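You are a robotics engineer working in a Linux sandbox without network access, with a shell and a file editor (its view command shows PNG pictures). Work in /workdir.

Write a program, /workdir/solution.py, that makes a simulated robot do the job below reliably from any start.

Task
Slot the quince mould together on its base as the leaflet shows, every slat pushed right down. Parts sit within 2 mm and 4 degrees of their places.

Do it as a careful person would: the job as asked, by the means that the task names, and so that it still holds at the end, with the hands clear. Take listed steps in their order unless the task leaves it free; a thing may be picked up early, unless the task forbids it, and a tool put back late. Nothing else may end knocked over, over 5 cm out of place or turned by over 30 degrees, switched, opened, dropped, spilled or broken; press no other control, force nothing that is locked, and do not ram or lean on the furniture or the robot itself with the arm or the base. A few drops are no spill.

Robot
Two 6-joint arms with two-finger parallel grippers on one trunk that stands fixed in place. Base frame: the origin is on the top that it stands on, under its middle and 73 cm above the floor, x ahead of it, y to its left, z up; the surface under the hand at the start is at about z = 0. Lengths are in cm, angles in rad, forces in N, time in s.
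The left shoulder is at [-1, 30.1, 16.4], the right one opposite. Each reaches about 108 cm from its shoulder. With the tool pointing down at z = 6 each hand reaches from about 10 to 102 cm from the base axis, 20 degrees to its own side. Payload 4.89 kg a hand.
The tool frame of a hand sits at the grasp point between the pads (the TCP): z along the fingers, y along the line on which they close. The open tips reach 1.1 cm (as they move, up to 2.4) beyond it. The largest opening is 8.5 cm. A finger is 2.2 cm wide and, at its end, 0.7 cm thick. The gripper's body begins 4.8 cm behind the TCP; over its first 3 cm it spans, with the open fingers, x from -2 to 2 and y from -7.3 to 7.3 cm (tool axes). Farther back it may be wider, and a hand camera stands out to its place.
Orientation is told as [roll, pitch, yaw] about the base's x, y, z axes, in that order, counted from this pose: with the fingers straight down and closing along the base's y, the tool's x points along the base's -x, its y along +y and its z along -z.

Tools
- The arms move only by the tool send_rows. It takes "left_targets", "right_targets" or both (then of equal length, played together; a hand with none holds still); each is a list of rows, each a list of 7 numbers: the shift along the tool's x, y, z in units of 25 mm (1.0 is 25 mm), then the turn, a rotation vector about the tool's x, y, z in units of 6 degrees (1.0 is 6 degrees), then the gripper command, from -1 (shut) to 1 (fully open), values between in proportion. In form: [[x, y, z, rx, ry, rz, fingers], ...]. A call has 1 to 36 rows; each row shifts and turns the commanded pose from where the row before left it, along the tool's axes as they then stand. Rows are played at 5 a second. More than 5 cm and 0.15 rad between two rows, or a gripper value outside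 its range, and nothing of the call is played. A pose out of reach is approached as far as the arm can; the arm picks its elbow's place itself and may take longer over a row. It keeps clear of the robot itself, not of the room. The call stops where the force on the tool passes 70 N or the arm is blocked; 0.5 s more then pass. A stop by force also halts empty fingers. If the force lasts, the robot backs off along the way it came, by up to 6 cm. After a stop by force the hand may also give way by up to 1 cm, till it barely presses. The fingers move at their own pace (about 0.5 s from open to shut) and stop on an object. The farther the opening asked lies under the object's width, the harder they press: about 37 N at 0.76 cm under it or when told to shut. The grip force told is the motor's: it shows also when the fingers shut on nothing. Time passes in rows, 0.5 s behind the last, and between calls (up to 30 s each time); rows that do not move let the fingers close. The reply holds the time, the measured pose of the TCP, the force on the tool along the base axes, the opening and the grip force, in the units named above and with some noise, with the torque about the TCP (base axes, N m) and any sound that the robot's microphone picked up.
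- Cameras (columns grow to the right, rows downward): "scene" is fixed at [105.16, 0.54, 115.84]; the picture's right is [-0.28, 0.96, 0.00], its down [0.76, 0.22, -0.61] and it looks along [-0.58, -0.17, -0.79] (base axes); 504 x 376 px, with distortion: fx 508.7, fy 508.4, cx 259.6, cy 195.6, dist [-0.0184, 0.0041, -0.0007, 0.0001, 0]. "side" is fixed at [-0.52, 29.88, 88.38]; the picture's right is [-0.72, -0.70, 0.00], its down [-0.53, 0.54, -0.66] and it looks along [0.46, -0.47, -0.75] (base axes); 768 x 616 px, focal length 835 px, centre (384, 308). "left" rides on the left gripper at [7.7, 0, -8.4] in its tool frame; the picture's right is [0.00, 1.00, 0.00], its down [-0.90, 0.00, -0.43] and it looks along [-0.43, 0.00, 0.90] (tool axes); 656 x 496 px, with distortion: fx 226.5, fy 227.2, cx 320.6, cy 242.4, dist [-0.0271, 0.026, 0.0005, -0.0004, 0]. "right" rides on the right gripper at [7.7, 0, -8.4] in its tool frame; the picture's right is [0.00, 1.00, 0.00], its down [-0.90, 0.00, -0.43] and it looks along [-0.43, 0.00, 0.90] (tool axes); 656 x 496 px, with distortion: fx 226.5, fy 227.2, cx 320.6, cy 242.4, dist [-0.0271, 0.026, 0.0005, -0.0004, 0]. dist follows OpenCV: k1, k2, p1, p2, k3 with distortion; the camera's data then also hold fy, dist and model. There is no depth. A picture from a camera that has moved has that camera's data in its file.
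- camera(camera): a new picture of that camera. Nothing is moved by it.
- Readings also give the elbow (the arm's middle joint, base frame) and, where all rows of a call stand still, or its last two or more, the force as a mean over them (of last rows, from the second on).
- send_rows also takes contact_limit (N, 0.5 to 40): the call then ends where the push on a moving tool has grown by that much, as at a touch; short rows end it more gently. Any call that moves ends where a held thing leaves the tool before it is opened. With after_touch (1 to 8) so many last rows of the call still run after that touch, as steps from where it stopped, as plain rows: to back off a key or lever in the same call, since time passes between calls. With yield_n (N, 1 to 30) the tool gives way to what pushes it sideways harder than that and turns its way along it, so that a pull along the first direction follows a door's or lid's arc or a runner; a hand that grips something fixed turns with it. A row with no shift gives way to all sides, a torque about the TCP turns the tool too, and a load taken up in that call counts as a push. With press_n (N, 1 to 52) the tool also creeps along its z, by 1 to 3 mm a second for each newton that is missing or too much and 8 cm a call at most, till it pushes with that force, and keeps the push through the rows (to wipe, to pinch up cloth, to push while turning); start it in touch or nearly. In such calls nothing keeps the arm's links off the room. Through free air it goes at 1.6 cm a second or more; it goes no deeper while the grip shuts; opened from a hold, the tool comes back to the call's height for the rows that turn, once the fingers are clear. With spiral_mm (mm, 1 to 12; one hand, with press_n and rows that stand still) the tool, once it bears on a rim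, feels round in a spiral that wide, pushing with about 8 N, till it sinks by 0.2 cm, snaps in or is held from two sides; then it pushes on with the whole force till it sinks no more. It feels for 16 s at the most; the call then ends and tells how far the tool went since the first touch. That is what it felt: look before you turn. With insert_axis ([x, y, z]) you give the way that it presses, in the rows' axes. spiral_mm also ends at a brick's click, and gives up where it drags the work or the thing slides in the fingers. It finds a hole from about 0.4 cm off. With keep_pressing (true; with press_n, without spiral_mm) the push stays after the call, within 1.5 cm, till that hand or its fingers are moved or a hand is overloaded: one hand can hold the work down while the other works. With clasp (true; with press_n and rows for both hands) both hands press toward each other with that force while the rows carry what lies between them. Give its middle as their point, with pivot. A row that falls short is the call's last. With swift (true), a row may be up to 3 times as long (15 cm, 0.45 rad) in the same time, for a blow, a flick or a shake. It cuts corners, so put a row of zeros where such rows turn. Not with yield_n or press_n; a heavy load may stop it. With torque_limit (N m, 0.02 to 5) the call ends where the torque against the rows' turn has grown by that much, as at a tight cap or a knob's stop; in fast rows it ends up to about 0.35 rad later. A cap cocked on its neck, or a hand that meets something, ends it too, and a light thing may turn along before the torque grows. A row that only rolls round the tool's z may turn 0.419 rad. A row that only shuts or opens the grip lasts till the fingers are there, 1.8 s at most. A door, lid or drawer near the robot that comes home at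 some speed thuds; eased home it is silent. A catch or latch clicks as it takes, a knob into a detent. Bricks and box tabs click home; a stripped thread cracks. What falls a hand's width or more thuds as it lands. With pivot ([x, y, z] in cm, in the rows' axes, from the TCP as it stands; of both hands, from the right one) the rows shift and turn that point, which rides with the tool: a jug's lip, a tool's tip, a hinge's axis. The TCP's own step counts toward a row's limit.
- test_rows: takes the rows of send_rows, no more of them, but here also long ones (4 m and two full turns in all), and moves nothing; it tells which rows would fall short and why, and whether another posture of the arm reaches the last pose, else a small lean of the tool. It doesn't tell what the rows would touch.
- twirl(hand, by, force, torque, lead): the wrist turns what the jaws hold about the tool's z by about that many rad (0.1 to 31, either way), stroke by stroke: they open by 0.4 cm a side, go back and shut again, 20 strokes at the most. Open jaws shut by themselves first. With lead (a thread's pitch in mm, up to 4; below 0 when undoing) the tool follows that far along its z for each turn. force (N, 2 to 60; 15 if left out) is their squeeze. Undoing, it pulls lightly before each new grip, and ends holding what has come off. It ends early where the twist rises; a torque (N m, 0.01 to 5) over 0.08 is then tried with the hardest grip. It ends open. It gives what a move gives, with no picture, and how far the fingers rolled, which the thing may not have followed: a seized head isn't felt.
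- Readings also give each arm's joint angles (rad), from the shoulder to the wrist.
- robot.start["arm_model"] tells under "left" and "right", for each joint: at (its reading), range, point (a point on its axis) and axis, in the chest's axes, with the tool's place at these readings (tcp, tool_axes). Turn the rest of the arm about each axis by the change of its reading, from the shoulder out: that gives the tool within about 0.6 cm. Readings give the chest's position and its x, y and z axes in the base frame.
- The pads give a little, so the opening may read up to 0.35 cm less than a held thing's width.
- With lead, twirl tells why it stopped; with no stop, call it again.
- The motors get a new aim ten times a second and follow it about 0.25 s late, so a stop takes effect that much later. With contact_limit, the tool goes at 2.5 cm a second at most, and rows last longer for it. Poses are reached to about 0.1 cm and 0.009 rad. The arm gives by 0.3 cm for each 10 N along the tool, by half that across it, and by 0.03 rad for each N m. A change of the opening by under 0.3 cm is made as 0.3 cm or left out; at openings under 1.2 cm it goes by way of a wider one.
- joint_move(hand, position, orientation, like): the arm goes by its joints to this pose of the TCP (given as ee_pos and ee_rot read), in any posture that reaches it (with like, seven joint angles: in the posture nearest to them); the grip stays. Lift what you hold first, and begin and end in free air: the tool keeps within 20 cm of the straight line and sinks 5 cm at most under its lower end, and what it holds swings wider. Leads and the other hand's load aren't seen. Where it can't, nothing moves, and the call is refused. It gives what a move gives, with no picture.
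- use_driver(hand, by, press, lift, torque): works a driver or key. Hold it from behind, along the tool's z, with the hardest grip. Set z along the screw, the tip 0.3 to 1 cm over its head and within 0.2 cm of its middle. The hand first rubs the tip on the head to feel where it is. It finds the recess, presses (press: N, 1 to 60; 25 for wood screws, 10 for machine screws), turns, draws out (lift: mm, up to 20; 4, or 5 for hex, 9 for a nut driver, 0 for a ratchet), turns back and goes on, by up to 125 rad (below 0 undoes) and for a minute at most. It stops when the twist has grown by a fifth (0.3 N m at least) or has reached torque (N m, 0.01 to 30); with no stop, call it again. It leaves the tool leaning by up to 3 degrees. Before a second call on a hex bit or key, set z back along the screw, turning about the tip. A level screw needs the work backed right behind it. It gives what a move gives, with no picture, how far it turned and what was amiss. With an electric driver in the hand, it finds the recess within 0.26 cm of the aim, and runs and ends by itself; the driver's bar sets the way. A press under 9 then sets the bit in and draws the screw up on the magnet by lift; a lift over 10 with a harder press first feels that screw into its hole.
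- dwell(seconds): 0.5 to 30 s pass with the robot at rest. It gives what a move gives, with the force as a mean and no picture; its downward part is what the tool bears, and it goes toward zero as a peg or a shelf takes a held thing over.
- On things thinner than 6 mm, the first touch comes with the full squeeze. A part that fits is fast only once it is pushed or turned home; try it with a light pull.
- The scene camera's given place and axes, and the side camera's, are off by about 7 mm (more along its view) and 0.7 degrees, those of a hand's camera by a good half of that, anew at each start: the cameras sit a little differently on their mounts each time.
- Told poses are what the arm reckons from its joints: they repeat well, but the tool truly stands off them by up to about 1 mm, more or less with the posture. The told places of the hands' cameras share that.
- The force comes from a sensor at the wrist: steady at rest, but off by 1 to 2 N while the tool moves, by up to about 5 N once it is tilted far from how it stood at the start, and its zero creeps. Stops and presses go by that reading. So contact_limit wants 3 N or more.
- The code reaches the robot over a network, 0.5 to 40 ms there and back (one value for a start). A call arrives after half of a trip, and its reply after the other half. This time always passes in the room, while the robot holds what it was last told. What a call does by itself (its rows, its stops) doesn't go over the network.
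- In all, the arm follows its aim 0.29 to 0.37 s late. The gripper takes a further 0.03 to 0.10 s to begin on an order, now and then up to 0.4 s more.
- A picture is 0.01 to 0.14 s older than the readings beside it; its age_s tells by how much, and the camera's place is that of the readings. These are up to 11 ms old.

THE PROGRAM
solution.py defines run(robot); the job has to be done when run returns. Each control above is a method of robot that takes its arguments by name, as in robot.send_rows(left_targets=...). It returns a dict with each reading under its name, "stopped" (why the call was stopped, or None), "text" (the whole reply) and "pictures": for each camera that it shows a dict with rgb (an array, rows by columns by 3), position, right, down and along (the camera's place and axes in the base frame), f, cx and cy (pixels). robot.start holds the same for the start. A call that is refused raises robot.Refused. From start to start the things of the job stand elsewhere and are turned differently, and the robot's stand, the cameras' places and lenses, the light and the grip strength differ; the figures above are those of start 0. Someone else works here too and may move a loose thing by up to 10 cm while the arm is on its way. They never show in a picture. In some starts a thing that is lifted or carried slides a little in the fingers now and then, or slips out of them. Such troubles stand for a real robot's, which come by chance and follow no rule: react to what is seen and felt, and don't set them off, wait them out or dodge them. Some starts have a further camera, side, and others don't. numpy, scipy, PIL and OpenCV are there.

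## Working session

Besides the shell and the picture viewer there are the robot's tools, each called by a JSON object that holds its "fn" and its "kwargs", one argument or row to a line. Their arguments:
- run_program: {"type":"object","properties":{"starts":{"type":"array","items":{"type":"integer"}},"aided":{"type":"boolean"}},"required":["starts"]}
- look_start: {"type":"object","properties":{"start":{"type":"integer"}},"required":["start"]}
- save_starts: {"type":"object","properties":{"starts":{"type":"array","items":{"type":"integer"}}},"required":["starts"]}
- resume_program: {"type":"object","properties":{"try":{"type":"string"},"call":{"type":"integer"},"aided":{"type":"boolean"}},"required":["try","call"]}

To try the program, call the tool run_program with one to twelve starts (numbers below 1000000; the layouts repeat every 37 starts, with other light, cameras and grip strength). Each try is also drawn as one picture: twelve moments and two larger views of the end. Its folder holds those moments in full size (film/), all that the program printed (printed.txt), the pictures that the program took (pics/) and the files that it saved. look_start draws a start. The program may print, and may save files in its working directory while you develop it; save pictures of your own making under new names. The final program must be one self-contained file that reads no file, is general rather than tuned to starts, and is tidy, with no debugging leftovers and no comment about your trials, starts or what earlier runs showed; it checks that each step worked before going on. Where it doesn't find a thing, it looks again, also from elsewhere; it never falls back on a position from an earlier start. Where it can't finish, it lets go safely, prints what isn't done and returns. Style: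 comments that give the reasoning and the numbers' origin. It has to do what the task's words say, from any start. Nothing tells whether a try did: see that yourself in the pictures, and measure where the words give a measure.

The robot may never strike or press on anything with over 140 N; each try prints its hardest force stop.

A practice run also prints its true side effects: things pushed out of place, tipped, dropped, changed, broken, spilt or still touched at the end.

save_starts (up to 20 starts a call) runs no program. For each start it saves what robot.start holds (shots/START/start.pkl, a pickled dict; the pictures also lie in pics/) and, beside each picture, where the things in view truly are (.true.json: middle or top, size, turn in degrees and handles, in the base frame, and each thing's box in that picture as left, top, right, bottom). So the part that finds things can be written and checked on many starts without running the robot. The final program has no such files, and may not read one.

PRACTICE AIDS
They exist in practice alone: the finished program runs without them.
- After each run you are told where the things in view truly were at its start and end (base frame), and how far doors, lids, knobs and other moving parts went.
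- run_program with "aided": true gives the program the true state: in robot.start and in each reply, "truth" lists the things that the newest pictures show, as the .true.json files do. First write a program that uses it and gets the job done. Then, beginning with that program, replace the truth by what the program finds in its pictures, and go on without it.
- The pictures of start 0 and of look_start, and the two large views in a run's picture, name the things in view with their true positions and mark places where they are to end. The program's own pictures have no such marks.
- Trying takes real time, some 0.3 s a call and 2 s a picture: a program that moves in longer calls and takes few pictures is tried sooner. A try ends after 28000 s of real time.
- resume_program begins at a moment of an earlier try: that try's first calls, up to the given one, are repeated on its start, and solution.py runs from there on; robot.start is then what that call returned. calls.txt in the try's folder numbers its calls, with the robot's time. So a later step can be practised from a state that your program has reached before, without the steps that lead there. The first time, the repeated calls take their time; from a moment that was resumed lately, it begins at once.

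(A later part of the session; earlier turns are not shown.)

```bash
cd /workdir && cat src/a_geom.py
```

```text
"""Slot the quince mould together: three rails into the base's grooves, then four slats into their notches.

All seeing is done with the hands' cameras, by laying edge models of the boards and parts on the pictures.
A groove leaves only 0.6 mm either way, so each camera is first calibrated on the base. A part is taken from
its holder, lined up in pictures that show both it and the base, and set in by touch. A part that slides in the
fingers is measured anew. One that falls is searched for, picked up and, if need be, turned upright between the
two hands. At the end the whole mould is looked over.

Lengths are in cm, angles in rad, forces in N. A pose is a 4 x 4 matrix. A hand's frame is the tool's frame
turned half round its y, so that a hand that points straight down has the same axes as the robot's base.
"""
from collections import namedtuple
from contextlib import suppress
from itertools import permutations, product

import cv2
import numpy as np
from numpy.linalg import inv, norm
from scipy.ndimage import gaussian_filter1d
from scipy.optimize import least_squares
from scipy.spatial.transform import Rotation

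# The mould's sizes, as measured in close pictures. The places are those in the leaflet's view from above.
BASE_TOP = 2.6
GROOVE_DEPTH = 0.7
PLAY = 0.06  # between a rail and its groove, all round
MOULD_HEIGHT = 4.5  # from the base's top to the top of rails and slats
THICK, THIN = 1.0, 0.6
NOTCH_DEPTH = 2.3
NOTCH_PLAY = 0.045  # on each side
BEVEL = 0.2  # at a notch's mouth
RAIL_PLACES = ((-5.6, THICK), (0.0, THIN), (5.6, THICK))  # across the base, with the thickness that goes there
SLAT_PLACES = ((-9.3, THICK), (-3.1, THIN), (3.1, THIN), (9.3, THICK))  # along the base
HOLDER_TOP = 1.8
HOLDER_FLOOR = 0.8  # of its slots
HOLDER_PITCH = 4.8  # from slot to slot

# The robot's figures, from its description.
FLIP = np.diag([-1.0, 1.0, -1.0])  # from a hand's axes to the tool's
MOUNT = np.array([[0, 0.9023, 0.4311, -7.7],  # the told pose of a hand's camera in the hand's frame
                  [1, 0, 0, 0],
                  [0, 0.4311, -0.9023, 8.4],
                  [0, 0, 0, 1]])
MAX_OPENING = 8.5
TIP = 2.4  # how far the shut fingertips reach beyond the TCP
SCATTER = np.repeat([0.08, 0.006], 3)  # the part of a miss of the arm's aim that may be mere chance

# Heights of the TCP.
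CARRY_Z = 14.5  # a carried rail hangs 4.5 below it, and so clears the mould's top at 7.1 by 3
SEARCH_Z = 17.0  # clears parts that lie on others, and a pixel is still only 1 mm
SURVEY_Z = 30.0  # the fingers clear the leaflet, which is 27 high, and a board is seen with all round it
MEETING = (28.0, 0.0, 25.0)  # for a part that changes hands: between the arms, well short of the leaflet

# How far the top of a part may be off its seat: along, across and up.
SEATED = (0.25, 0.22, 0.35)  # the task's 2 mm, and what the pictures may add to that in each direction
LEANING = (0.25, 1.25, 0.35)  # the play lets a rail lean by 0.18 rad in its groove, or 0.95 at its top
PROUD = (0.25, 0.25, 1.5)  # a slat that has entered the notches but is not down

# Where a rail is aimed across its groove after 0, 1, 2 ... misses. The steps are less than the play.
DITHER = (0, 0, 0.05, -0.05, 0.1, -0.1)

# Pictures.
WOOD = 0.2  # a redness between that of paper and that of wood, see View.redness
SHARP, WIDE = 0.8, 1.5  # how many pixels an edge may be off, for a fitted pose and for a rough one
PLAIN = 0.3  # what the grain of plain wood scores in an edge map, where a sharp edge scores 1
CELL = 0.33  # the grid of a picture that is redrawn as a plan: two pixels from SURVEY_Z


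class Trouble(Exception):
    """A step has failed in a way that the program cannot mend."""


class Setback(Exception):
    """A step has failed, and is worth another try."""


# ------------------------------------------------------------------ poses
def pose(shift=(0, 0, 0), turn=(0, 0, 0)):
    """The pose with this origin and this rotation vector."""
    T = np.eye(4)
    T[:3, :3] = Rotation.from_rotvec(turn).as_matrix()
    T[:3, 3] = shift
    return T


def twist(T):
    """The origin and the rotation vector of a pose."""
    return np.r_[T[:3, 3], Rotation.from_matrix(T[:3, :3]).as_rotvec()]


def at(x=0.0, y=0.0, z=0.0, yaw=0.0):
    return pose((x, y, z), (0, 0, yaw))


def rolled(angle):
    return pose(turn=(angle, 0, 0))


def pitched(angle):
    return pose(turn=(0, angle, 0))


def apply(T, points):
    return np.asarray(points, float) @ T[:3, :3].T + T[:3, 3]


def apply_all(poses, points, shift=True):
    """The points under each of the poses. Without shift they are directions."""
    return np.einsum("nij,mj->nmi", poses[:, :3, :3], points) + shift * poses[:, None, :3, 3]


def yaw_of(T):
    return np.arctan2(T[1, 0], T[0, 0])


def wrap(angle, period=2 * np.pi):
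    return (angle + period / 2) % period - period / 2


def levelled(T, z):
    """T without its tilt, at height z."""
    return at(T[0, 3], T[1, 3], z, yaw_of(T))


def facing(T, yaw=0.0):
    """T or T turned half round, whichever points nearer to the given yaw. Boards and parts are alike both ways."""
    return T if abs(wrap(yaw_of(T) - yaw)) <= np.pi / 2 else T @ at(yaw=np.pi)


def aslant(T, angle):
    """T turned by that angle about its z, to the side that is easier on the wrist."""
    return T @ at(yaw=-np.copysign(angle, yaw_of(T)))


# ------------------------------------------------------------------ boxes: (pose, half size)
def box(x, y, z):
    """The box that spans these three ranges."""
    low, high = np.transpose([x, y, z])
    return pose((low + high) / 2), np.abs(high - low) / 2


def carried(T, boxes):
    return [(T @ Q, half) for Q, half in boxes]


def tip_reach(opening):
    """The fingers swing on links 5.72 long, so their tips reach 2.4 beyond the TCP when shut and 1.1 when open."""
    return np.sqrt(5.72 ** 2 - (opening / 2 - 0.55) ** 2) - 3.28


def gripper(opening):
    """Fingers, knuckles and body in the hand's frame, as described and as the hand's own camera shows them."""
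    y, z = opening / 2, -tip_reach(opening)
    fingers = [box((-wide, wide), (s * y, s * (y + thick)), (z + low, z + high)) for s in (-1, 1)
               for wide, thick, low, high in ((1.15, 0.9, 0, 1), (1.15, 1.45, 1, 4.2), (1.9, 3.2, 4.2, 6.2))]
    span = 6.1 + 0.15 * opening
    return fingers + [box((-2, 2), (-span, span), (4.6, 8.2)), box((-3.4, 3.4), (-3.8, 3.8), (6.1, 12.7))]


def whole_hand(opening):
    """The gripper with its camera and the wrist."""
    return gripper(opening) + [box((-10, 0), (-3, 3), (6.8, 12)), box((-6, 6), (-6, 6), (14, 30))]


def clearance(poses, boxes, obstacles):
    """For each pose, the least gap between the boxes that it carries and the obstacles; not above 0 if they meet."""
    gaps = np.full(len(poses), np.inf)
    for (T, own), (Q, other) in product(boxes, obstacles):
        relative = inv(Q) @ poses @ T
        R = relative[:, :3, :3]
        # Two boxes that don't meet are parted along an axis of one of them, or across one axis of each.
        mine = R.transpose(0, 2, 1)
        crossed = np.cross(mine[:, :, None], np.eye(3)).reshape(-1, 9, 3) + (1e-9, 0, 0)
        axes = np.hstack([mine, np.broadcast_to(np.eye(3), R.shape), crossed / norm(crossed, axis=2, keepdims=True)])
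        apart = np.abs(axes @ relative[:, :3, 3:])[..., 0] - np.abs(axes @ R) @ own - np.abs(axes) @ other
        gaps = np.minimum(gaps, apart.max(1))
    return gaps


def free_path(eye, rays, boxes, margin):
    """How far each unit ray from eye gets before it meets one of the boxes, grown by margin."""
    distance = np.full(len(rays), 1e3)
    for T, half in boxes:
        start, ray = apply(inv(T), eye), rays @ T[:3, :3] + 1e-12
        a, b = (-half - margin - start) / ray, (half + margin - start) / ray
        enter, leave = np.minimum(a, b).max(1), np.maximum(a, b).min(1)
        distance = np.where((enter < leave) & (leave > 0), np.minimum(distance, enter), distance)
    return distance


# ------------------------------------------------------------------ edge models
# A model has a row for each point on an edge: the point, the edge's direction, its outward side, and its kind.
# The kinds: any change of colour; darker on the outward side; a thin dark line; wood against the cloth.
ANY, DARKER, LINE, RIM = range(4)


def edge(a, b, out, kind, step=0.3, trim=0.2):
    """The edge from a to b, without its ends, where other edges blur into it."""
    a, b = np.array(a, float), np.array(b, float)
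    length = norm(b - a)
    along = (b - a) / length
    s = np.linspace(trim, length - trim, max(3, int(length / step)))
    return np.hstack([a + s[:, None] * along, np.tile(np.r_[along, out, kind], (len(s), 1))])


def rectangle(y, hx, hy, kind, inward=False):
    """A level rectangle with half sides hx and hy, round the point (0, y)."""
    k = -1 if inward else 1
    sides = []
    for s in (-1, 1):
        sides.append(edge((-hx, y + s * hy, 0), (hx, y + s * hy, 0), (0, s * k, 0), kind))
        sides.append(edge((s * hx, y - hy, 0), (s * hx, y + hy, 0), (s * k, 0, 0), kind, step=0.2))
    return np.vstack(sides)


def flowers():
    """The petals' outer arcs of the six flowers on the base, as measured. They fix its place along the grooves."""
    def ray(angles):
        return np.stack([np.cos(angles), np.sin(angles), 0 * angles], -1).reshape(-1, 3)

    petal, arc = np.meshgrid(np.arange(6) * np.pi / 3, np.linspace(-1.5, 1.5, 7))
    out = ray(petal + arc)
    ring = np.hstack([0.98 * ray(petal) + 0.445 * out, np.cross((0, 0, 1), out), out, np.full((len(out), 1), LINE)])
    return np.vstack([ring + np.r_[x, y, np.zeros(8)] for x in (-6.125, 0, 6.125) for y in (-2.71, 2.71)])


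def moved(edges, T):
    R = T[:3, :3]
    return np.hstack([apply(T, edges[:, :3]), edges[:, 3:6] @ R.T, edges[:, 6:9] @ R.T, edges[:, 9:]])


class Part:
    """A rail or a slat. Its frame is in the middle of its top edge, x along it and z up."""

    def __init__(self, name, is_rail, thickness, holder, slot, place):
        self.name, self.is_rail, self.thickness, self.holder = name, is_rail, thickness, holder
        self.length, self.height = (23.0, 5.2) if is_rail else (15.0, 4.5)
        self.slot = at(y=slot * HOLDER_PITCH, z=HOLDER_FLOOR - HOLDER_TOP + self.height)  # in the holder's frame
        self.place = place  # in the base's frame
        # The usual grasp: deep, and on a slat 2.4 off its middle so that the fingers go between the rails.
        self.hold = at(0, 0, 0.7) if is_rail else at(-2.4, 0, 0.5)

        self.where = "holder"  # then "hand", "base", or "loose" if it is anywhere else
        self.grasp = None  # its pose in the hand's frame
        self.width = thickness  # what the fingers span in that grasp
        self.ready = True  # whether it can be set in from that grasp
        self.sure = False  # whether it is known to sit in the fingers as grasp says
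        self.score = 0.0  # how well that grasp fitted the picture when it was last known
        self.misses = 0  # failed tries to set it in from that grasp
        self.lean = np.eye(4)  # how it stands off upright in its slot or groove
        self.seen = None  # its pose when it was last seen loose
        self.near = None  # where to begin the search for it

        # The corners go clockwise round the face. A rail has its notches on top, a slat has them below.
        cuts = [-self.length / 2]
        for x, width in SLAT_PLACES if is_rail else RAIL_PLACES:
            cuts += [x - width / 2 - NOTCH_PLAY, x + width / 2 + NOTCH_PLAY]
        cuts.append(self.length / 2)
        corners = np.array([(x, 0, z) for a, b in zip(cuts[::2], cuts[1::2]) for x, z in (
            (a, -NOTCH_DEPTH), (a, -BEVEL), (a + BEVEL, 0), (b - BEVEL, 0), (b, -BEVEL), (b, -NOTCH_DEPTH))])
        corners[[0, -1], 2] = -self.height
        self.corners = corners if is_rail else corners * (-1, 1, -1) - (0, 0, self.height)
        self.sides = list(zip(self.corners, np.roll(self.corners, -1, axis=0)))

    def lose(self, near):
        """Note that it is somewhere on the table, likely near this pose."""
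        self.where, self.lean, self.seen, self.near = "loose", np.eye(4), None, near[:2, 3].copy()

    def within(self, T, seat, tolerance):
        """Whether at T it is upright and its top is that near to the seat, out to its last notches."""
        ends = np.array([[-1, 0, 0], [1, 0, 0]]) * (SLAT_PLACES if self.is_rail else RAIL_PLACES)[-1][0]
        off = apply(inv(facing(seat, yaw_of(T))) @ T, ends) - ends
        return T[2, 2] > 0.9 and (np.abs(off) < tolerance).all()

    def box(self, T):
        return T @ at(z=-self.height / 2), np.array([self.length, self.thickness, self.height]) / 2

    def outline(self):
        """The edges round both faces, and for each the normals of the two sides from which it can be seen."""
        edges, normals = [], []
        for a, b in self.sides:
            if norm(b - a) > 0.5:
                out = np.cross(b - a, (0, 1, 0)) / norm(b - a)
                # An edge within a notch shows only from its own face's side.
                outer = abs(a[2] - b[2]) > 3 or abs(a[2] + b[2] + self.height) > self.height - 0.01
                for face in np.array([(0, -1, 0), (0, 1, 0)]):
                    half = face * self.thickness / 2
                    edges.append(edge(a + half, b + half, out, ANY, step=0.45))
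                    normals += [(face, out if outer else face)] * len(edges[-1])
        return np.vstack(edges), np.array(normals)

    def top_edges(self, eye):
        """The top's long edges, and those edges across the thickness that show from the point eye."""
        half = np.array([0, self.thickness / 2, 0])
        edges = [edge(a + s * half, b + s * half, s * half, ANY, trim=0.1)
                 for a, b in self.sides if a[2] == b[2] == 0 for s in (-1, 1)]
        face = self.corners[:, ::2].astype(np.float32)
        sight = (eye - self.corners)[:, ::2]
        sight /= norm(sight, axis=1, keepdims=True)
        taken = []
        for k in np.argsort(np.abs(self.corners[:, 2] + BEVEL)):
            corner = self.corners[k]
            clear = all(cv2.pointPolygonTest(face, tuple(corner[::2] + d * sight[k]), False) < 0
                        for d in (0.05, 0.3, 0.6, 1.2, 2.0))
            # Edges less than 3 px or 0.014 rad apart blur into one, and the bevel's lower one is the stronger.
            if clear and corner[2] > -3 and all(norm(sight[k] - other) > 0.014 for other in taken):
                taken.append(sight[k])
                edges.append(edge(corner - half, corner + half, (1, 0, 0), ANY, step=0.12, trim=0.13))
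        return np.vstack(edges)


class Board:
    """The base or a holder: a flat block with grooves. Its frame is in the middle of its top, x along them."""

    def __init__(self, name, half, top):
        self.name, self.half, self.top = name, half, top
        self.pose = None

    def box(self):
        return self.pose @ at(z=-self.top / 2), np.array([*self.half, self.top / 2])


# ------------------------------------------------------------------ pictures
def direction(d):
    """Which of 8 directions, 22.5 degrees apart, a line along d in a picture has."""
    return np.round(np.arctan2(d[..., 1], d[..., 0]) * 8 / np.pi).astype(int) % 8


class View:
    """A picture from a hand's camera. eye_error is how that camera sits off its told pose, once that is known."""

    def __init__(self, picture, eye_error, opening):
        self.rgb = picture["rgb"].astype(np.float32)
        self.told = np.eye(4)
        axes = np.stack([picture["right"], picture["down"], picture["along"]], 1)
        self.told[:3, :3] = Rotation.from_matrix(axes).as_matrix()
        self.told[:3, 3] = picture["position"]
        self.calibrated = eye_error is not None
        self.camera = self.told @ eye_error if self.calibrated else self.told
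        self.eye = self.camera[:3, 3]
        self.hand = self.told @ inv(MOUNT)
        self.focal = np.array([picture["f"], picture.get("fy", picture["f"])])
        self.centre = np.array([picture["cx"], picture["cy"]])
        self.dist = np.array(picture.get("dist", np.zeros(5)), float)
        self.boxes = carried(self.hand, gripper(opening))  # what is in the camera's way
        self.maps = {}

    def project(self, points):
        """The pixels of these points, by OpenCV's lens model. Far outside the picture that model is held still."""
        q = (points - self.eye) @ self.camera[:3, :3]
        depth = np.maximum(q[..., 2], 1e-3)
        x, y = q[..., 0] / depth, q[..., 1] / depth
        r = x * x + y * y
        k1, k2, p1, p2, k3 = self.dist
        gain = np.polyval([k3, k2, k1, 1], np.minimum(r, 4))
        bent = np.stack([x * gain + 2 * p1 * x * y + p2 * (r + 2 * x * x),
                         y * gain + p1 * (r + 2 * y * y) + 2 * p2 * x * y], -1)
        return np.clip(bent * self.focal + self.centre, -1e4, 1e4)

    def rays(self, uv):
        """The unit directions, in the base frame, in which these pixels look."""
        if len(uv) == 0:
            return np.zeros((0, 3))
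        flat = cv2.undistortPoints((uv - self.centre)[:, None] / self.focal, np.eye(3), self.dist)[:, 0]
        rays = np.c_[flat, np.ones(len(flat))] @ self.camera[:3, :3].T
        return rays / norm(rays, axis=1, keepdims=True)

    def frames(self, points):
        """Which points fall within the picture."""
        uv = self.project(points)
        return ((uv > 2) & (uv < np.array(self.rgb.shape[1::-1]) - 3)).all(1)

    def sees(self, points, boxes=(), margin=0.1):
        """Which of them are not hidden by the hand or the boxes either. A point may lie on a box's near side."""
        distance = norm(points - self.eye, axis=1)
        free = free_path(self.eye, (points - self.eye) / distance[:, None], self.boxes + list(boxes), margin)
        return self.frames(points) & (distance < free + 0.4 + 2 * margin)

    def sample(self, uv, image):
        uv = uv.astype(np.float32)
        return cv2.remap(image, uv[..., 0], uv[..., 1], cv2.INTER_LINEAR, borderMode=cv2.BORDER_REPLICATE)

    def find_edges(self, edges, reach):
        """Search across each edge point, reach pixels either way: the pixels, the way across, and which are found.

        Contrast counts as a share of the brightness, so light and shade are alike. The grain of the
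        picture stays under 0.025 a pixel. Of two edges that are equally strong, the nearer one wins.
        """
        uv = self.project(edges[:, :3])
        along = self.project(edges[:, :3] + 0.01 * edges[:, 3:6]) - uv
        along /= norm(along, axis=1, keepdims=True) + 1e-12
        across = np.stack([-along[:, 1], along[:, 0]], 1)
        outward = self.project(edges[:, :3] + 0.01 * edges[:, 6:9]) - uv
        across *= np.sign(np.sum(across * outward, 1, keepdims=True))
        step, pad = 0.25, 8
        s = step * np.arange(-round(reach / step) - pad, round(reach / step) + pad + 1)
        line = uv[:, None] + s[:, None] * across[:, None]
        colour = sum(self.sample(line + k * along[:, None], self.rgb) for k in (-0.8, 0, 0.8)) / 3
        slope = gaussian_filter1d(colour, 0.6 / step, axis=1, order=1) / step
        bend = gaussian_filter1d(colour.mean(2), 0.6 / step, axis=1, order=2) / step ** 2
        change = norm(slope, axis=2) / np.sqrt(3)
        greener = np.maximum(2 * (slope[..., 1] - slope[..., 0]), 0.5 * change)
        strength = np.choose(edges[:, 9:].astype(int), [change, -slope.mean(2), bend, greener])
        strength = strength / (colour.mean(2) + 25)
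        a, b, c = strength[:, pad - 1:-pad - 1], strength[:, pad:-pad], strength[:, pad + 1:-pad + 1]
        peaks = np.where((b >= a) & (b > c), b, 0) * (1 - 0.5 * (s[pad:-pad] / reach) ** 2)
        pick = np.arange(len(uv)), peaks.argmax(1)
        a, b, c = a[pick], b[pick], c[pick]
        found = (peaks[pick] > 0) & (b > 0.025)
        offset = s[pick[1] + pad] + step * np.where(found, (a - c) / (2 * (a - 2 * b + c) - 1e-9), 0)
        return uv + offset[:, None] * across, across, found

    def edge_maps(self, blur):
        """For each of 8 directions, how close every pixel is to an edge that runs that way (0 to 1)."""
        if blur not in self.maps:
            smooth = cv2.GaussianBlur(self.rgb, (0, 0), 0.8)
            gy, gx = np.gradient(smooth, axis=(0, 1))
            tensor = ((gx + 1j * gy) ** 2).mean(2)
            strength = (np.sqrt(np.abs(tensor)) / (smooth.mean(2) + 25)).astype(np.float32)
            normal = np.angle(tensor) / 2
            v, u = np.indices(strength.shape, np.float32)
            # Only an edge's crest is kept, and all clear edges count alike.
            crest = np.clip((strength - 0.01) / 0.025, 0, 1)
            for s in (-1, 1):
                beside = cv2.remap(strength, u + s * np.cos(normal), v + s * np.sin(normal), cv2.INTER_LINEAR)
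                crest *= strength >= beside
            lines = [crest * (np.abs(wrap(normal - np.pi / 2 - k * np.pi / 8, np.pi)) < 0.33) for k in range(8)]
            # The blur leaves a thin line 1 / (2.5 * blur) of its height.
            self.maps[blur] = np.minimum(1, [cv2.GaussianBlur(m, (0, 0), blur) * blur * 2.5 for m in lines])
        return self.maps[blur]

    def cells(self, points, along):
        """Where edges at these points (arrays of any shape) fall in the edge maps, and whether inside them."""
        uv = self.project(points)
        k = direction(self.project(points + 0.05 * along) - uv)
        pixel = np.round(uv).astype(int)
        nearest = np.clip(pixel, 0, np.array(self.rgb.shape[1::-1]) - 1)
        return k, nearest, (nearest == pixel).all(-1)

    def support(self, edges, blur):
        """How well the picture bears out these edges, which lie within it."""
        k, pixel, _ = self.cells(edges[:, :3], edges[:, 3:6])
        return self.edge_maps(blur)[k, pixel[:, 1], pixel[:, 0]]

    def redness(self):
        """Log of red over green: paper has about 0.13, and wood over 0.28.

        It is counted from the green cloth, the least red thing in view, so that a colour cast drops out.
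        """
        smooth = cv2.GaussianBlur(self.rgb, (0, 0), 1) + 8
        ratio = np.log(smooth[..., 0] / smooth[..., 1])
        return ratio - np.percentile(ratio, 8)

    def plan(self, z):
        """The picture redrawn on the plane at height z: grid points, their redness, and which are in sight."""
        reach = 1.3 * (self.eye[2] - z)
        xs, ys = (np.arange(c - reach, c + reach, CELL) for c in self.eye[:2])
        grid = np.stack(np.meshgrid(xs, ys, [z]), -1)[:, :, 0]
        seen = self.sees(grid.reshape(-1, 3), margin=0.3).reshape(grid.shape[:2])
        return grid, self.sample(self.project(grid), self.redness()), seen

    def wood_blocks(self, half, z, count=5):
        """The likeliest poses of a wooden rectangle of that size on the cloth.

        It scores up to 1 each for wood all over it, wood along its rim, and cloth round it. Mere wood scores 1.
        """
        grid, redness, seen = self.plan(z)
        wood = np.where(seen, np.clip((redness - WOOD) / 0.08, -1, 1), 0).astype(np.float32)
        n = int((np.hypot(*half) + 3) / CELL)
        u, v = np.meshgrid(*[np.arange(-n, n + 1) * CELL] * 2)
        best, best_yaw = np.full(wood.shape, -9.0), np.zeros(wood.shape)
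        for yaw in np.radians(np.arange(-90, 90, 2.5)):
            c, s = np.cos(yaw), np.sin(yaw)
            out = np.maximum(np.abs(c * u + s * v) - half[0], np.abs(c * v - s * u) - half[1])
            inner, band, ring = out < 0, (out < 0) & (out > -1.5), (out >= 0) & (out < 1.5)
            kernel = inner / inner.sum() + band / band.sum() - ring / ring.sum()
            score = cv2.filter2D(wood, -1, kernel.astype(np.float32), borderType=cv2.BORDER_CONSTANT)
            best_yaw[score > best] = yaw
            best = np.maximum(best, score)
        poses = []
        while len(poses) < count and best.max() >= 1.2:
            k = np.unravel_index(best.argmax(), best.shape)
            poses.append(at(*grid[k][:2], z, best_yaw[k]))
            best[norm(grid - grid[k], axis=2) < 2.5] = -9
        return poses


Fit = namedtuple("Fit", "pose share count")


def fit(views, model, start, spread, reaches=(6, 3, 1.5, 1.5)):
    """The pose near start that lays a thing's edges on those in the pictures.

    model(view, pose) gives the edges in sight; spread is how far each of the six coordinates may be
    expected to be off; reaches are the search widths of the rounds, in pixels. Also told: how many edge
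    points were found within 0.8 px, and their share. The share is the lower of that of the lengthwise and
    of the other edges, since a model that is shifted along the grooves still fits all lengthwise ones.
    """
    spread = np.maximum(np.asarray(spread, float), 1e-5)
    x = np.zeros(6)

    def placed(x):
        return start @ pose(x[:3], x[3:])

    def miss(x):
        return np.concatenate([np.sum((view.project(apply(placed(x), edges[:, :3])) - target) * across, 1)
                               for view, edges, target, across, _ in matches])

    for reach in reaches:
        sighted = [(view, model(view, placed(x))) for view in views]
        matches = [(view, edges, *view.find_edges(moved(edges, placed(x)), reach))
                   for view, edges in sighted if len(edges) >= 15]
        if not matches:
            return Fit(start, 0.0, 0)
        found = np.concatenate([match[4] for match in matches])
        for _ in range(4):  # Gauss-Newton steps, in which points that miss by much count little
            r = miss(x)
            J = np.stack([(miss(x + 1e-4 * e) - r) / 1e-4 for e in np.eye(6)], 1)
            w = found / (1 + (r / (0.25 * reach)) ** 2)
            x = x - np.linalg.solve(J.T @ (J * w[:, None]) + np.diag(spread ** -2.0),
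                                    J.T @ (w * r) + x / spread ** 2)
    good = found & (np.abs(miss(x)) < 0.8)
    lengthwise = np.concatenate([np.abs(match[1][:, 3]) > 0.7 for match in matches])
    share = min((good[kind].sum() + 2 * good.mean()) / (kind.sum() + 2) for kind in (lengthwise, ~lengthwise))
    return Fit(placed(x), share, int(good.sum()))
```

```bash
cd /workdir && cat src/b_scene.py src/d_arm.py
```

```text
# ------------------------------------------------------------------ what is known of the table
class Scene:
    """The boards and parts, and where the pictures last showed them."""

    def __init__(self):
        self.base = Board("base", (13.0, 8.5), BASE_TOP)
        self.rail_holder = Board("rail holder", (12.7, 7.2), HOLDER_TOP)
        self.slat_holder = Board("slat holder", (8.7, 9.6), HOLDER_TOP)
        self.boards = [self.base, self.rail_holder, self.slat_holder]
        # In the leaflet's order: the rails, the two thin slats, the two end slats.
        # The holders have the thick parts in their outer slots, as the mould will.
        self.rails = [Part(name, True, RAIL_PLACES[k][1], self.rail_holder, k - 1,
                           at(0, RAIL_PLACES[k][0], MOULD_HEIGHT))
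                      for name, k in (("middle rail", 1), ("first side rail", 0), ("second side rail", 2))]
        self.slats = [Part(name, False, SLAT_PLACES[k][1], self.slat_holder, 1.5 - k,
                           at(SLAT_PLACES[k][0], 0, MOULD_HEIGHT, np.pi / 2))
                      for name, k in (("first thin slat", 1), ("second thin slat", 2),
                                      ("first end slat", 0), ("second end slat", 3))]
        self.parts = self.rails + self.slats
        self.leaflet = []  # a box round it, once it has been seen

    def standing_on(self, board):
        """The parts that stand in the board, with their poses in its frame."""
        if board is self.base:
            return [(p, p.place) for p in self.parts if p.where == "base"]
        return [(p, p.slot) for p in self.parts if p.where == "holder" and p.holder is board]

    def todo(self):
        return [part for part in self.parts if part.where != "base"]

    def rails_locked(self):
        """Once a slat is in, no rail can be lifted out."""
        return any(slat.where == "base" for slat in self.slats)

    def shift_rail(self, rail, x):
        """A rail sits at x along its groove. The slats' places follow the mean of the three rails."""
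        for slat in self.slats:
            slat.place[0, 3] += (x - rail.place[0, 3]) / len(self.rails)
        rail.place[0, 3] = x

    def poses(self, without=None):
        """The parts on the table whose poses are known, with these."""
        poses = [(p, board.pose @ T @ p.lean) for board in self.boards if board.pose is not None
                 for p, T in self.standing_on(board)]
        poses += [(p, p.seen) for p in self.parts if p.where == "loose" and p.seen is not None]
        return [(p, T) for p, T in poses if p is not without]

    def boxes(self, without=None):
        """All that is known to stand on the table."""
        boards = [board.box() for board in self.boards if board.pose is not None]
        return self.leaflet + boards + [p.box(T) for p, T in self.poses(without)]

    def edges(self, view, without=None):
        """Points, close together, on all edges of known things that this view may show."""
        edges = [moved(p.outline()[0], T) for p, T in self.poses(without)]
        for board in self.boards:
            if board.pose is not None:
                edges.append(moved(self.board_model(board)(view, board.pose), board.pose))
                edges.append(moved(rectangle(0, *board.half, ANY), board.pose @ at(z=-board.top)))
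        edges = np.vstack(edges)
        edges = edges[view.sees(edges[:, :3], self.boxes(without), margin=0)]
        return np.vstack([edges + np.c_[s * edges[:, 3:6], np.zeros((len(edges), 7))] for s in (-0.15, 0, 0.15)])

    def spot_leaflet(self, views):
        """The leaflet faces the robot and leans back by 0.35 rad. Its foot is the nearest paper beyond the base."""
        paper = []
        for view in views:
            grid, redness, seen = view.plan(0)
            patches = seen & (np.abs(redness - 0.13) < 0.05)
            # Where wood blurs into the cloth it has paper's colour too, but only in thin lines.
            paper.append(grid[cv2.erode(patches.astype(np.uint8), np.ones((9, 3))) > 0])
        paper = np.vstack(paper)
        paper = paper[(paper[:, 0] > self.base.pose[0, 3] + 6) & (np.abs(paper[:, 1] - self.base.pose[1, 3]) < 35)]
        if len(paper) > 200:
            foot = np.percentile(paper[:, 0], 1)
            right, left = np.percentile(paper[paper[:, 0] < foot + 2, 1], (1, 99))
            # The erosion has taken 1.2 off the foot.
            middle = at(foot - 1.2, (left + right) / 2) @ pitched(0.35) @ at(10, 0, 13)
            self.leaflet = [(middle, np.array([10, (left - right) / 2 + 3, 16]))]
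            log("leaflet", foot, right, left)  # DBG

    def board_model(self, board):
        """The edges by which a board is known: its rim, its empty grooves, and a holder's parts.

        The base's flowers count too, until slats stand round them and put them in the shade.
        """
        standing = self.standing_on(board)
        if board is self.base:
            empty = [(p, p.place) for p in self.rails if p.where != "base"]
        else:
            empty = [(p, p.slot) for p in self.parts if p.holder is board and p.where != "holder"]
        marks = [rectangle(0, *board.half, RIM)]
        for p, T in empty:
            marks.append(rectangle(T[1, 3], p.length / 2 + PLAY, p.thickness / 2 + PLAY, DARKER, inward=True))
        if board is self.base and all(p.is_rail for p, _ in standing):
            marks.append(flowers())
        held = [] if board is self.base else standing

        def model(view, T):
            edges = np.vstack(marks + [moved(p.top_edges(apply(inv(T @ Q), view.eye)), Q) for p, Q in held])
            return edges[view.sees(apply(T, edges[:, :3]), [p.box(T @ Q) for p, Q in standing])]
        return model

    def spot(self, views, board, search=False):
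        """The board's pose in these views, or None. It is looked for where it was, with search also elsewhere."""
        model, view = self.board_model(board), views[0]
        # Boards lie flat, but an uncalibrated camera makes them seem a little off the table.
        spread = [1, 1, 0.1, 0.004, 0.004, 0.1] if view.calibrated else [1, 1, 0.4, 0.015, 0.015, 0.1]

        def fits():
            if board.pose is not None:
                yield fit(views, model, board.pose, spread, (3, 2, 1.5, 1.5))
                yield fit(views, model, board.pose, spread, (10, 6, 3, 1.5, 1.5))
            if search:
                starts = [facing(T, 0 if board.pose is None else yaw_of(board.pose))
                          for T in view.wood_blocks(board.half, board.top)]
                starts = [levelled(fit(views, model, T, spread, (12, 8, 5)).pose, board.top) for T in starts]
                yield from sorted((fit(views, model, T, spread) for T in starts), key=lambda f: -f.share)

        # A wrong fit can match half the edges in one view, but not in several at once.
        # A holder's dark parts show fewer of their edges than the base does.
        best = Fit(None, 0.45 if len(views) > 1 else 0.62 if board is self.base else 0.55, 0)
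        for found in fits():
            log(" spot", view.no, board.name, fmt(found.pose), round(found.share, 2), found.count)  # DBG
            if found.share > best.share and found.count > 80:
                best = found
            if best.share > 0.85:
                break
        if best.pose is not None:
            board.pose = levelled(best.pose, board.top)
        return best.pose

    def stands_at(self, views, part, T):
        """Fit of a part that should stand at T. In its groove it may lean by up to 0.18 rad either way."""
        foot, others = at(z=-part.height), self.boxes(without=part)

        def model(view, Q):
            edges = part.top_edges(apply(inv(Q), view.eye))
            return edges[view.sees(apply(Q, edges[:, :3]), others, margin=0)]

        fits = [fit(views, model, T @ foot @ rolled(lean) @ inv(foot), [0.1, 0.15, 0.2, 0, 0.02, 0.01], (4, 2, 1.5))
                for lean in (0, -0.06, 0.06, -0.12, 0.12, -0.18, 0.18)]
        # A leaning pose has to fit clearly better than the upright one.
        return max(fits, key=lambda f: f.share + 0.15 * (f is fits[0]))

    def review(self, views):
        """After a fall: note anew how the boards lie, and how the parts that stand in them lean."""
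        self.spot_leaflet(views)
        for board in self.boards:
            self.spot(views, board)
            for part, T in self.standing_on(board):
                found = self.stands_at(views, part, board.pose @ T)
                part.lean = inv(board.pose @ T) @ found.pose if found.share > 0.4 else np.eye(4)


class InHand:
    """A held part in a picture of that hand's camera, which looks along its top and between the fingers."""

    def __init__(self, view, part):
        self.view, self.part = view, part
        end, side = part.length / 2, part.thickness / 2
        self.beyond = np.vstack([edge((s * (end + 0.2), y, 0), (s * (end + 1.2), y, 0), (0, y / side, 0), ANY)
                                 for s in (-1, 1) for y in (-side, side)])

    def in_sight(self, T, edges):
        """The edges that are not between the pads or behind the gripper's body, whose rim is at x = -2, z = 5.3."""
        points, to_hand = apply(T, edges[:, :3]), inv(self.view.hand)
        (x, _, z), eye = apply(to_hand, points).T, apply(to_hand, self.view.eye)
        clear = (z - eye[2]) * (-2 - eye[0]) < (x - eye[0]) * (5.3 - eye[2])
        return edges[self.view.frames(points) & clear & (np.abs(x) > 1.5)]

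    def model(self, view, T):
        return self.in_sight(T, self.part.top_edges(apply(inv(T), view.eye)))

    def score(self, T, blur):
        """How well the picture bears the pose out, 0 to 1: half by the long edges, half by those across them.

        An end that is out of sight counts as plain wood. At a true end, unlike at a shadow, the long edges stop.
        """
        edges = self.model(self.view, T)
        across = np.abs(edges[:, 4]) > 0.5
        found = self.view.support(moved(edges, T), blur) - PLAIN
        nearness = norm(apply(T, edges[:, :3]) - self.view.eye, axis=1) ** -2
        long = np.average(found[~across], weights=nearness[~across])
        both_ends = 2 * self.part.thickness // 0.12  # so many points of top_edges
        cross = found[across].sum() / max(across.sum(), both_ends)
        going_on = self.view.support(moved(self.in_sight(T, self.beyond), T), blur) - PLAIN
        return PLAIN + (long + cross - going_on.clip(0).sum() / len(self.beyond)) / 2

    def near(self, T):
        """The score and the grasp of the best fit within about 1 mm of T."""
        T = fit([self.view], self.model, T, (0.1, 0.05, 0.05, 0, 0.005, 0.005), (3, 1.5, 1.5)).pose
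        return self.score(T, SHARP), inv(self.view.hand) @ T

    def along(self, T):
        """The same for a part whose place along its length may be up to 3 cm off T. A step is about a pixel."""
        shifts = np.arange(-3, 3, 0.03)
        rough = np.array([self.score(T @ at(x), WIDE) for x in shifts])
        found = []
        for _ in range(4):
            x = shifts[rough.argmax()]
            rough[np.abs(shifts - x) < 0.15] = 0
            found.append(self.near(T @ at(x)))
        self.all = found  # DBG
        return max(found, key=lambda option: option[0])


# ------------------------------------------------------------------ the arms
class Arm:
    """One arm. Rows add to the commanded pose, so that pose is tracked here as aim."""

    def __init__(self, robot, side):
        self.robot, self.side = robot, side
        self.sign = 1 if side == "left" else -1
        self.reply = robot.start
        self.opening = MAX_OPENING
        self.bias = np.zeros(3)  # from the TCP as the readings tell it to the TCP as the pictures tell it
        self.eye_error = None
        self.aim = self.measured()
        self.held = None
        x, y = robot.start["arm_model"][side]["point"][0][:2]
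        self.foot = box((x - 8, x + 8), (y - 8, y + 8), (0, 24))  # the arm's stand and shoulder
        # Stretched out sideways, the upper arm stands upright and out of the other hand's way.
        # The way there leads round the leaflet, through the gate.
        self.rest = at(52, 52 * self.sign, SURVEY_Z)
        self.gate = at(32, 46 * self.sign, SURVEY_Z)

    @property
    def parked(self):
        return norm(self.aim[:3, 3] - self.rest[:3, 3]) < 2

    def read(self, name):
        return np.array(self.reply[f"{self.side}_{name}"], float)

    def measured(self):
        T = np.eye(4)
        T[:3, :3] = Rotation.from_euler("xyz", self.read("ee_rot")).as_matrix()
        T[:3, 3] = self.read("ee_pos") + self.bias
        return T

    def rows(self, goals, step, turn):
        """Rows of at most that step and turn through the goals, in the robot's units of 2.5 cm and 6 degrees."""
        rows = []
        for start, goal in zip([self.aim, *goals], goals):
            shift, spin = goal[:3, 3] - start[:3, 3], twist(inv(start) @ goal)[3:]
            n = max(1, int(np.ceil(max(norm(shift) / step, norm(spin) / turn))))
            for k in range(n):
                R = start[:3, :3] @ Rotation.from_rotvec(spin * k / n).as_matrix()
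                rows.append([*FLIP @ R.T @ shift / n / 2.5, *FLIP @ spin / n / np.radians(6)])
        return rows

    def targets(self, rows):
        return {f"{self.side}_targets": [[*map(float, row), 2 * self.opening / MAX_OPENING - 1] for row in rows]}

    def reaches(self, goals):
        """Whether the arm can go through the goals. Nothing moves."""
        try:
            text = self.robot.test_rows(**self.targets(self.rows(goals, 10, 0.4)))["text"]
        except self.robot.Refused:
            return False
        if "short" in text: log("  no reach", self.side, fmt(goals[-1]), text[text.find("(row"):][:70])  # DBG
        return "short" not in text

    def move(self, *goals, opening=None, step=4.0, rest=0, **limits):
        """Go through the goals in straight lines, then stand for rest rows. False if it didn't get there.

        A row may be 5 cm and 0.15 rad at the most, and a call may have 36 of them.
        """
        if opening is not None:
            self.opening = min(opening, MAX_OPENING)
        rows = self.rows(goals, step, 0.13) + [np.zeros(6)] * rest
        self.aim = goals[-1].copy() if goals else self.aim
        for k in range(0, len(rows), 36):
            self.reply = self.robot.send_rows(**self.targets(rows[k:k + 36]), **limits)
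            note(self)  # DBG
            if self.reply["stopped"] or "out of reach" in self.reply["text"]:
                self.aim = self.measured()
                self.check_hold()
                return False
        self.check_hold()
        return True

    def check_hold(self):
        """Shut fingers read zero; on the thinnest part they read 0.6, less up to 0.35 that the pads give."""
        if self.held is not None and self.read("grip_width") < 0.25:
            part, self.held = self.held, None
            part.lose(self.aim)
            raise Setback(f"the {part.name} slipped out of the fingers")

    def go(self, *goals, **how):
        """A move that is not meant to touch anything."""
        if not self.move(*goals, **how):
            raise Setback(f"the {self.side} arm was held up")

    def route(self, goal, z):
        """Up to height z, across, and down to the goal. The wrist can't turn through the far side."""
        def over(T):
            return at(z=max(0.0, z - T[2, 3])) @ T

        start = self.gate if self.parked else over(self.aim)
        stops = [start, over(goal), goal]
        if abs(yaw_of(goal) - yaw_of(start)) > 3:
            stops.insert(1, at(*(start[:3, 3] + stops[1][:3, 3]) / 2, (yaw_of(goal) + yaw_of(start)) / 2))
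        return [T for T, before in zip(stops, [self.aim, *stops]) if T is goal or not np.allclose(T, before)]

    def travel(self, goal, z=CARRY_Z, **how):
        """Go by that route. A last row at rest lets the arm settle for a picture."""
        self.go(*self.route(goal, z), rest=1, **how)

    def park(self):
        if not self.parked:
            self.go(*self.route(self.gate, CARRY_Z + 6), self.rest)

    def set_fingers(self, opening):
        """The opening that the fingers come to. They take about three rows."""
        self.move(opening=opening, rest=3)
        return float(self.read("grip_width"))

    def force(self):
        """The force on the hand as a mean at rest, where it is good to 0.5 N."""
        self.move(rest=3)
        return self.read("wrist_force")

    def bear_down(self, force, depth):
        """Sink in steps of 1.5 mm, each worth 5 N at most, till the hand pushes that hard. False if it never does."""
        free = self.force()[2]
        for _ in range(int(depth / 0.15)):
            self.go(at(z=-0.15) @ self.aim, rest=3)
            if self.read("wrist_force")[2] - free > force:
                return True
        return False

    def look(self, free=True):
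        """A picture from the hand's camera; free tells that the hand presses on nothing.

        The picture's told pose is finer than the tool's. So it also trims the aim, which drifts over long
        moves: wholly where it is off by more than the arm's scatter, and by a quarter within that.
        """
        reply = self.robot.camera(camera=self.side)
        truth(self, reply)  # DBG
        view = View(reply["pictures"][self.side], self.eye_error, float(self.read("grip_width")))
        view.no = shot(self, reply["pictures"][self.side])  # DBG
        self.bias += 0.5 * (view.hand[:3, 3] - self.measured()[:3, 3])
        if free:
            error = twist(inv(self.aim) @ view.hand)
            error -= 0.75 * np.clip(error, -SCATTER, SCATTER)
            self.aim = self.aim @ pose(error[:3], error[3:])
        return view
```

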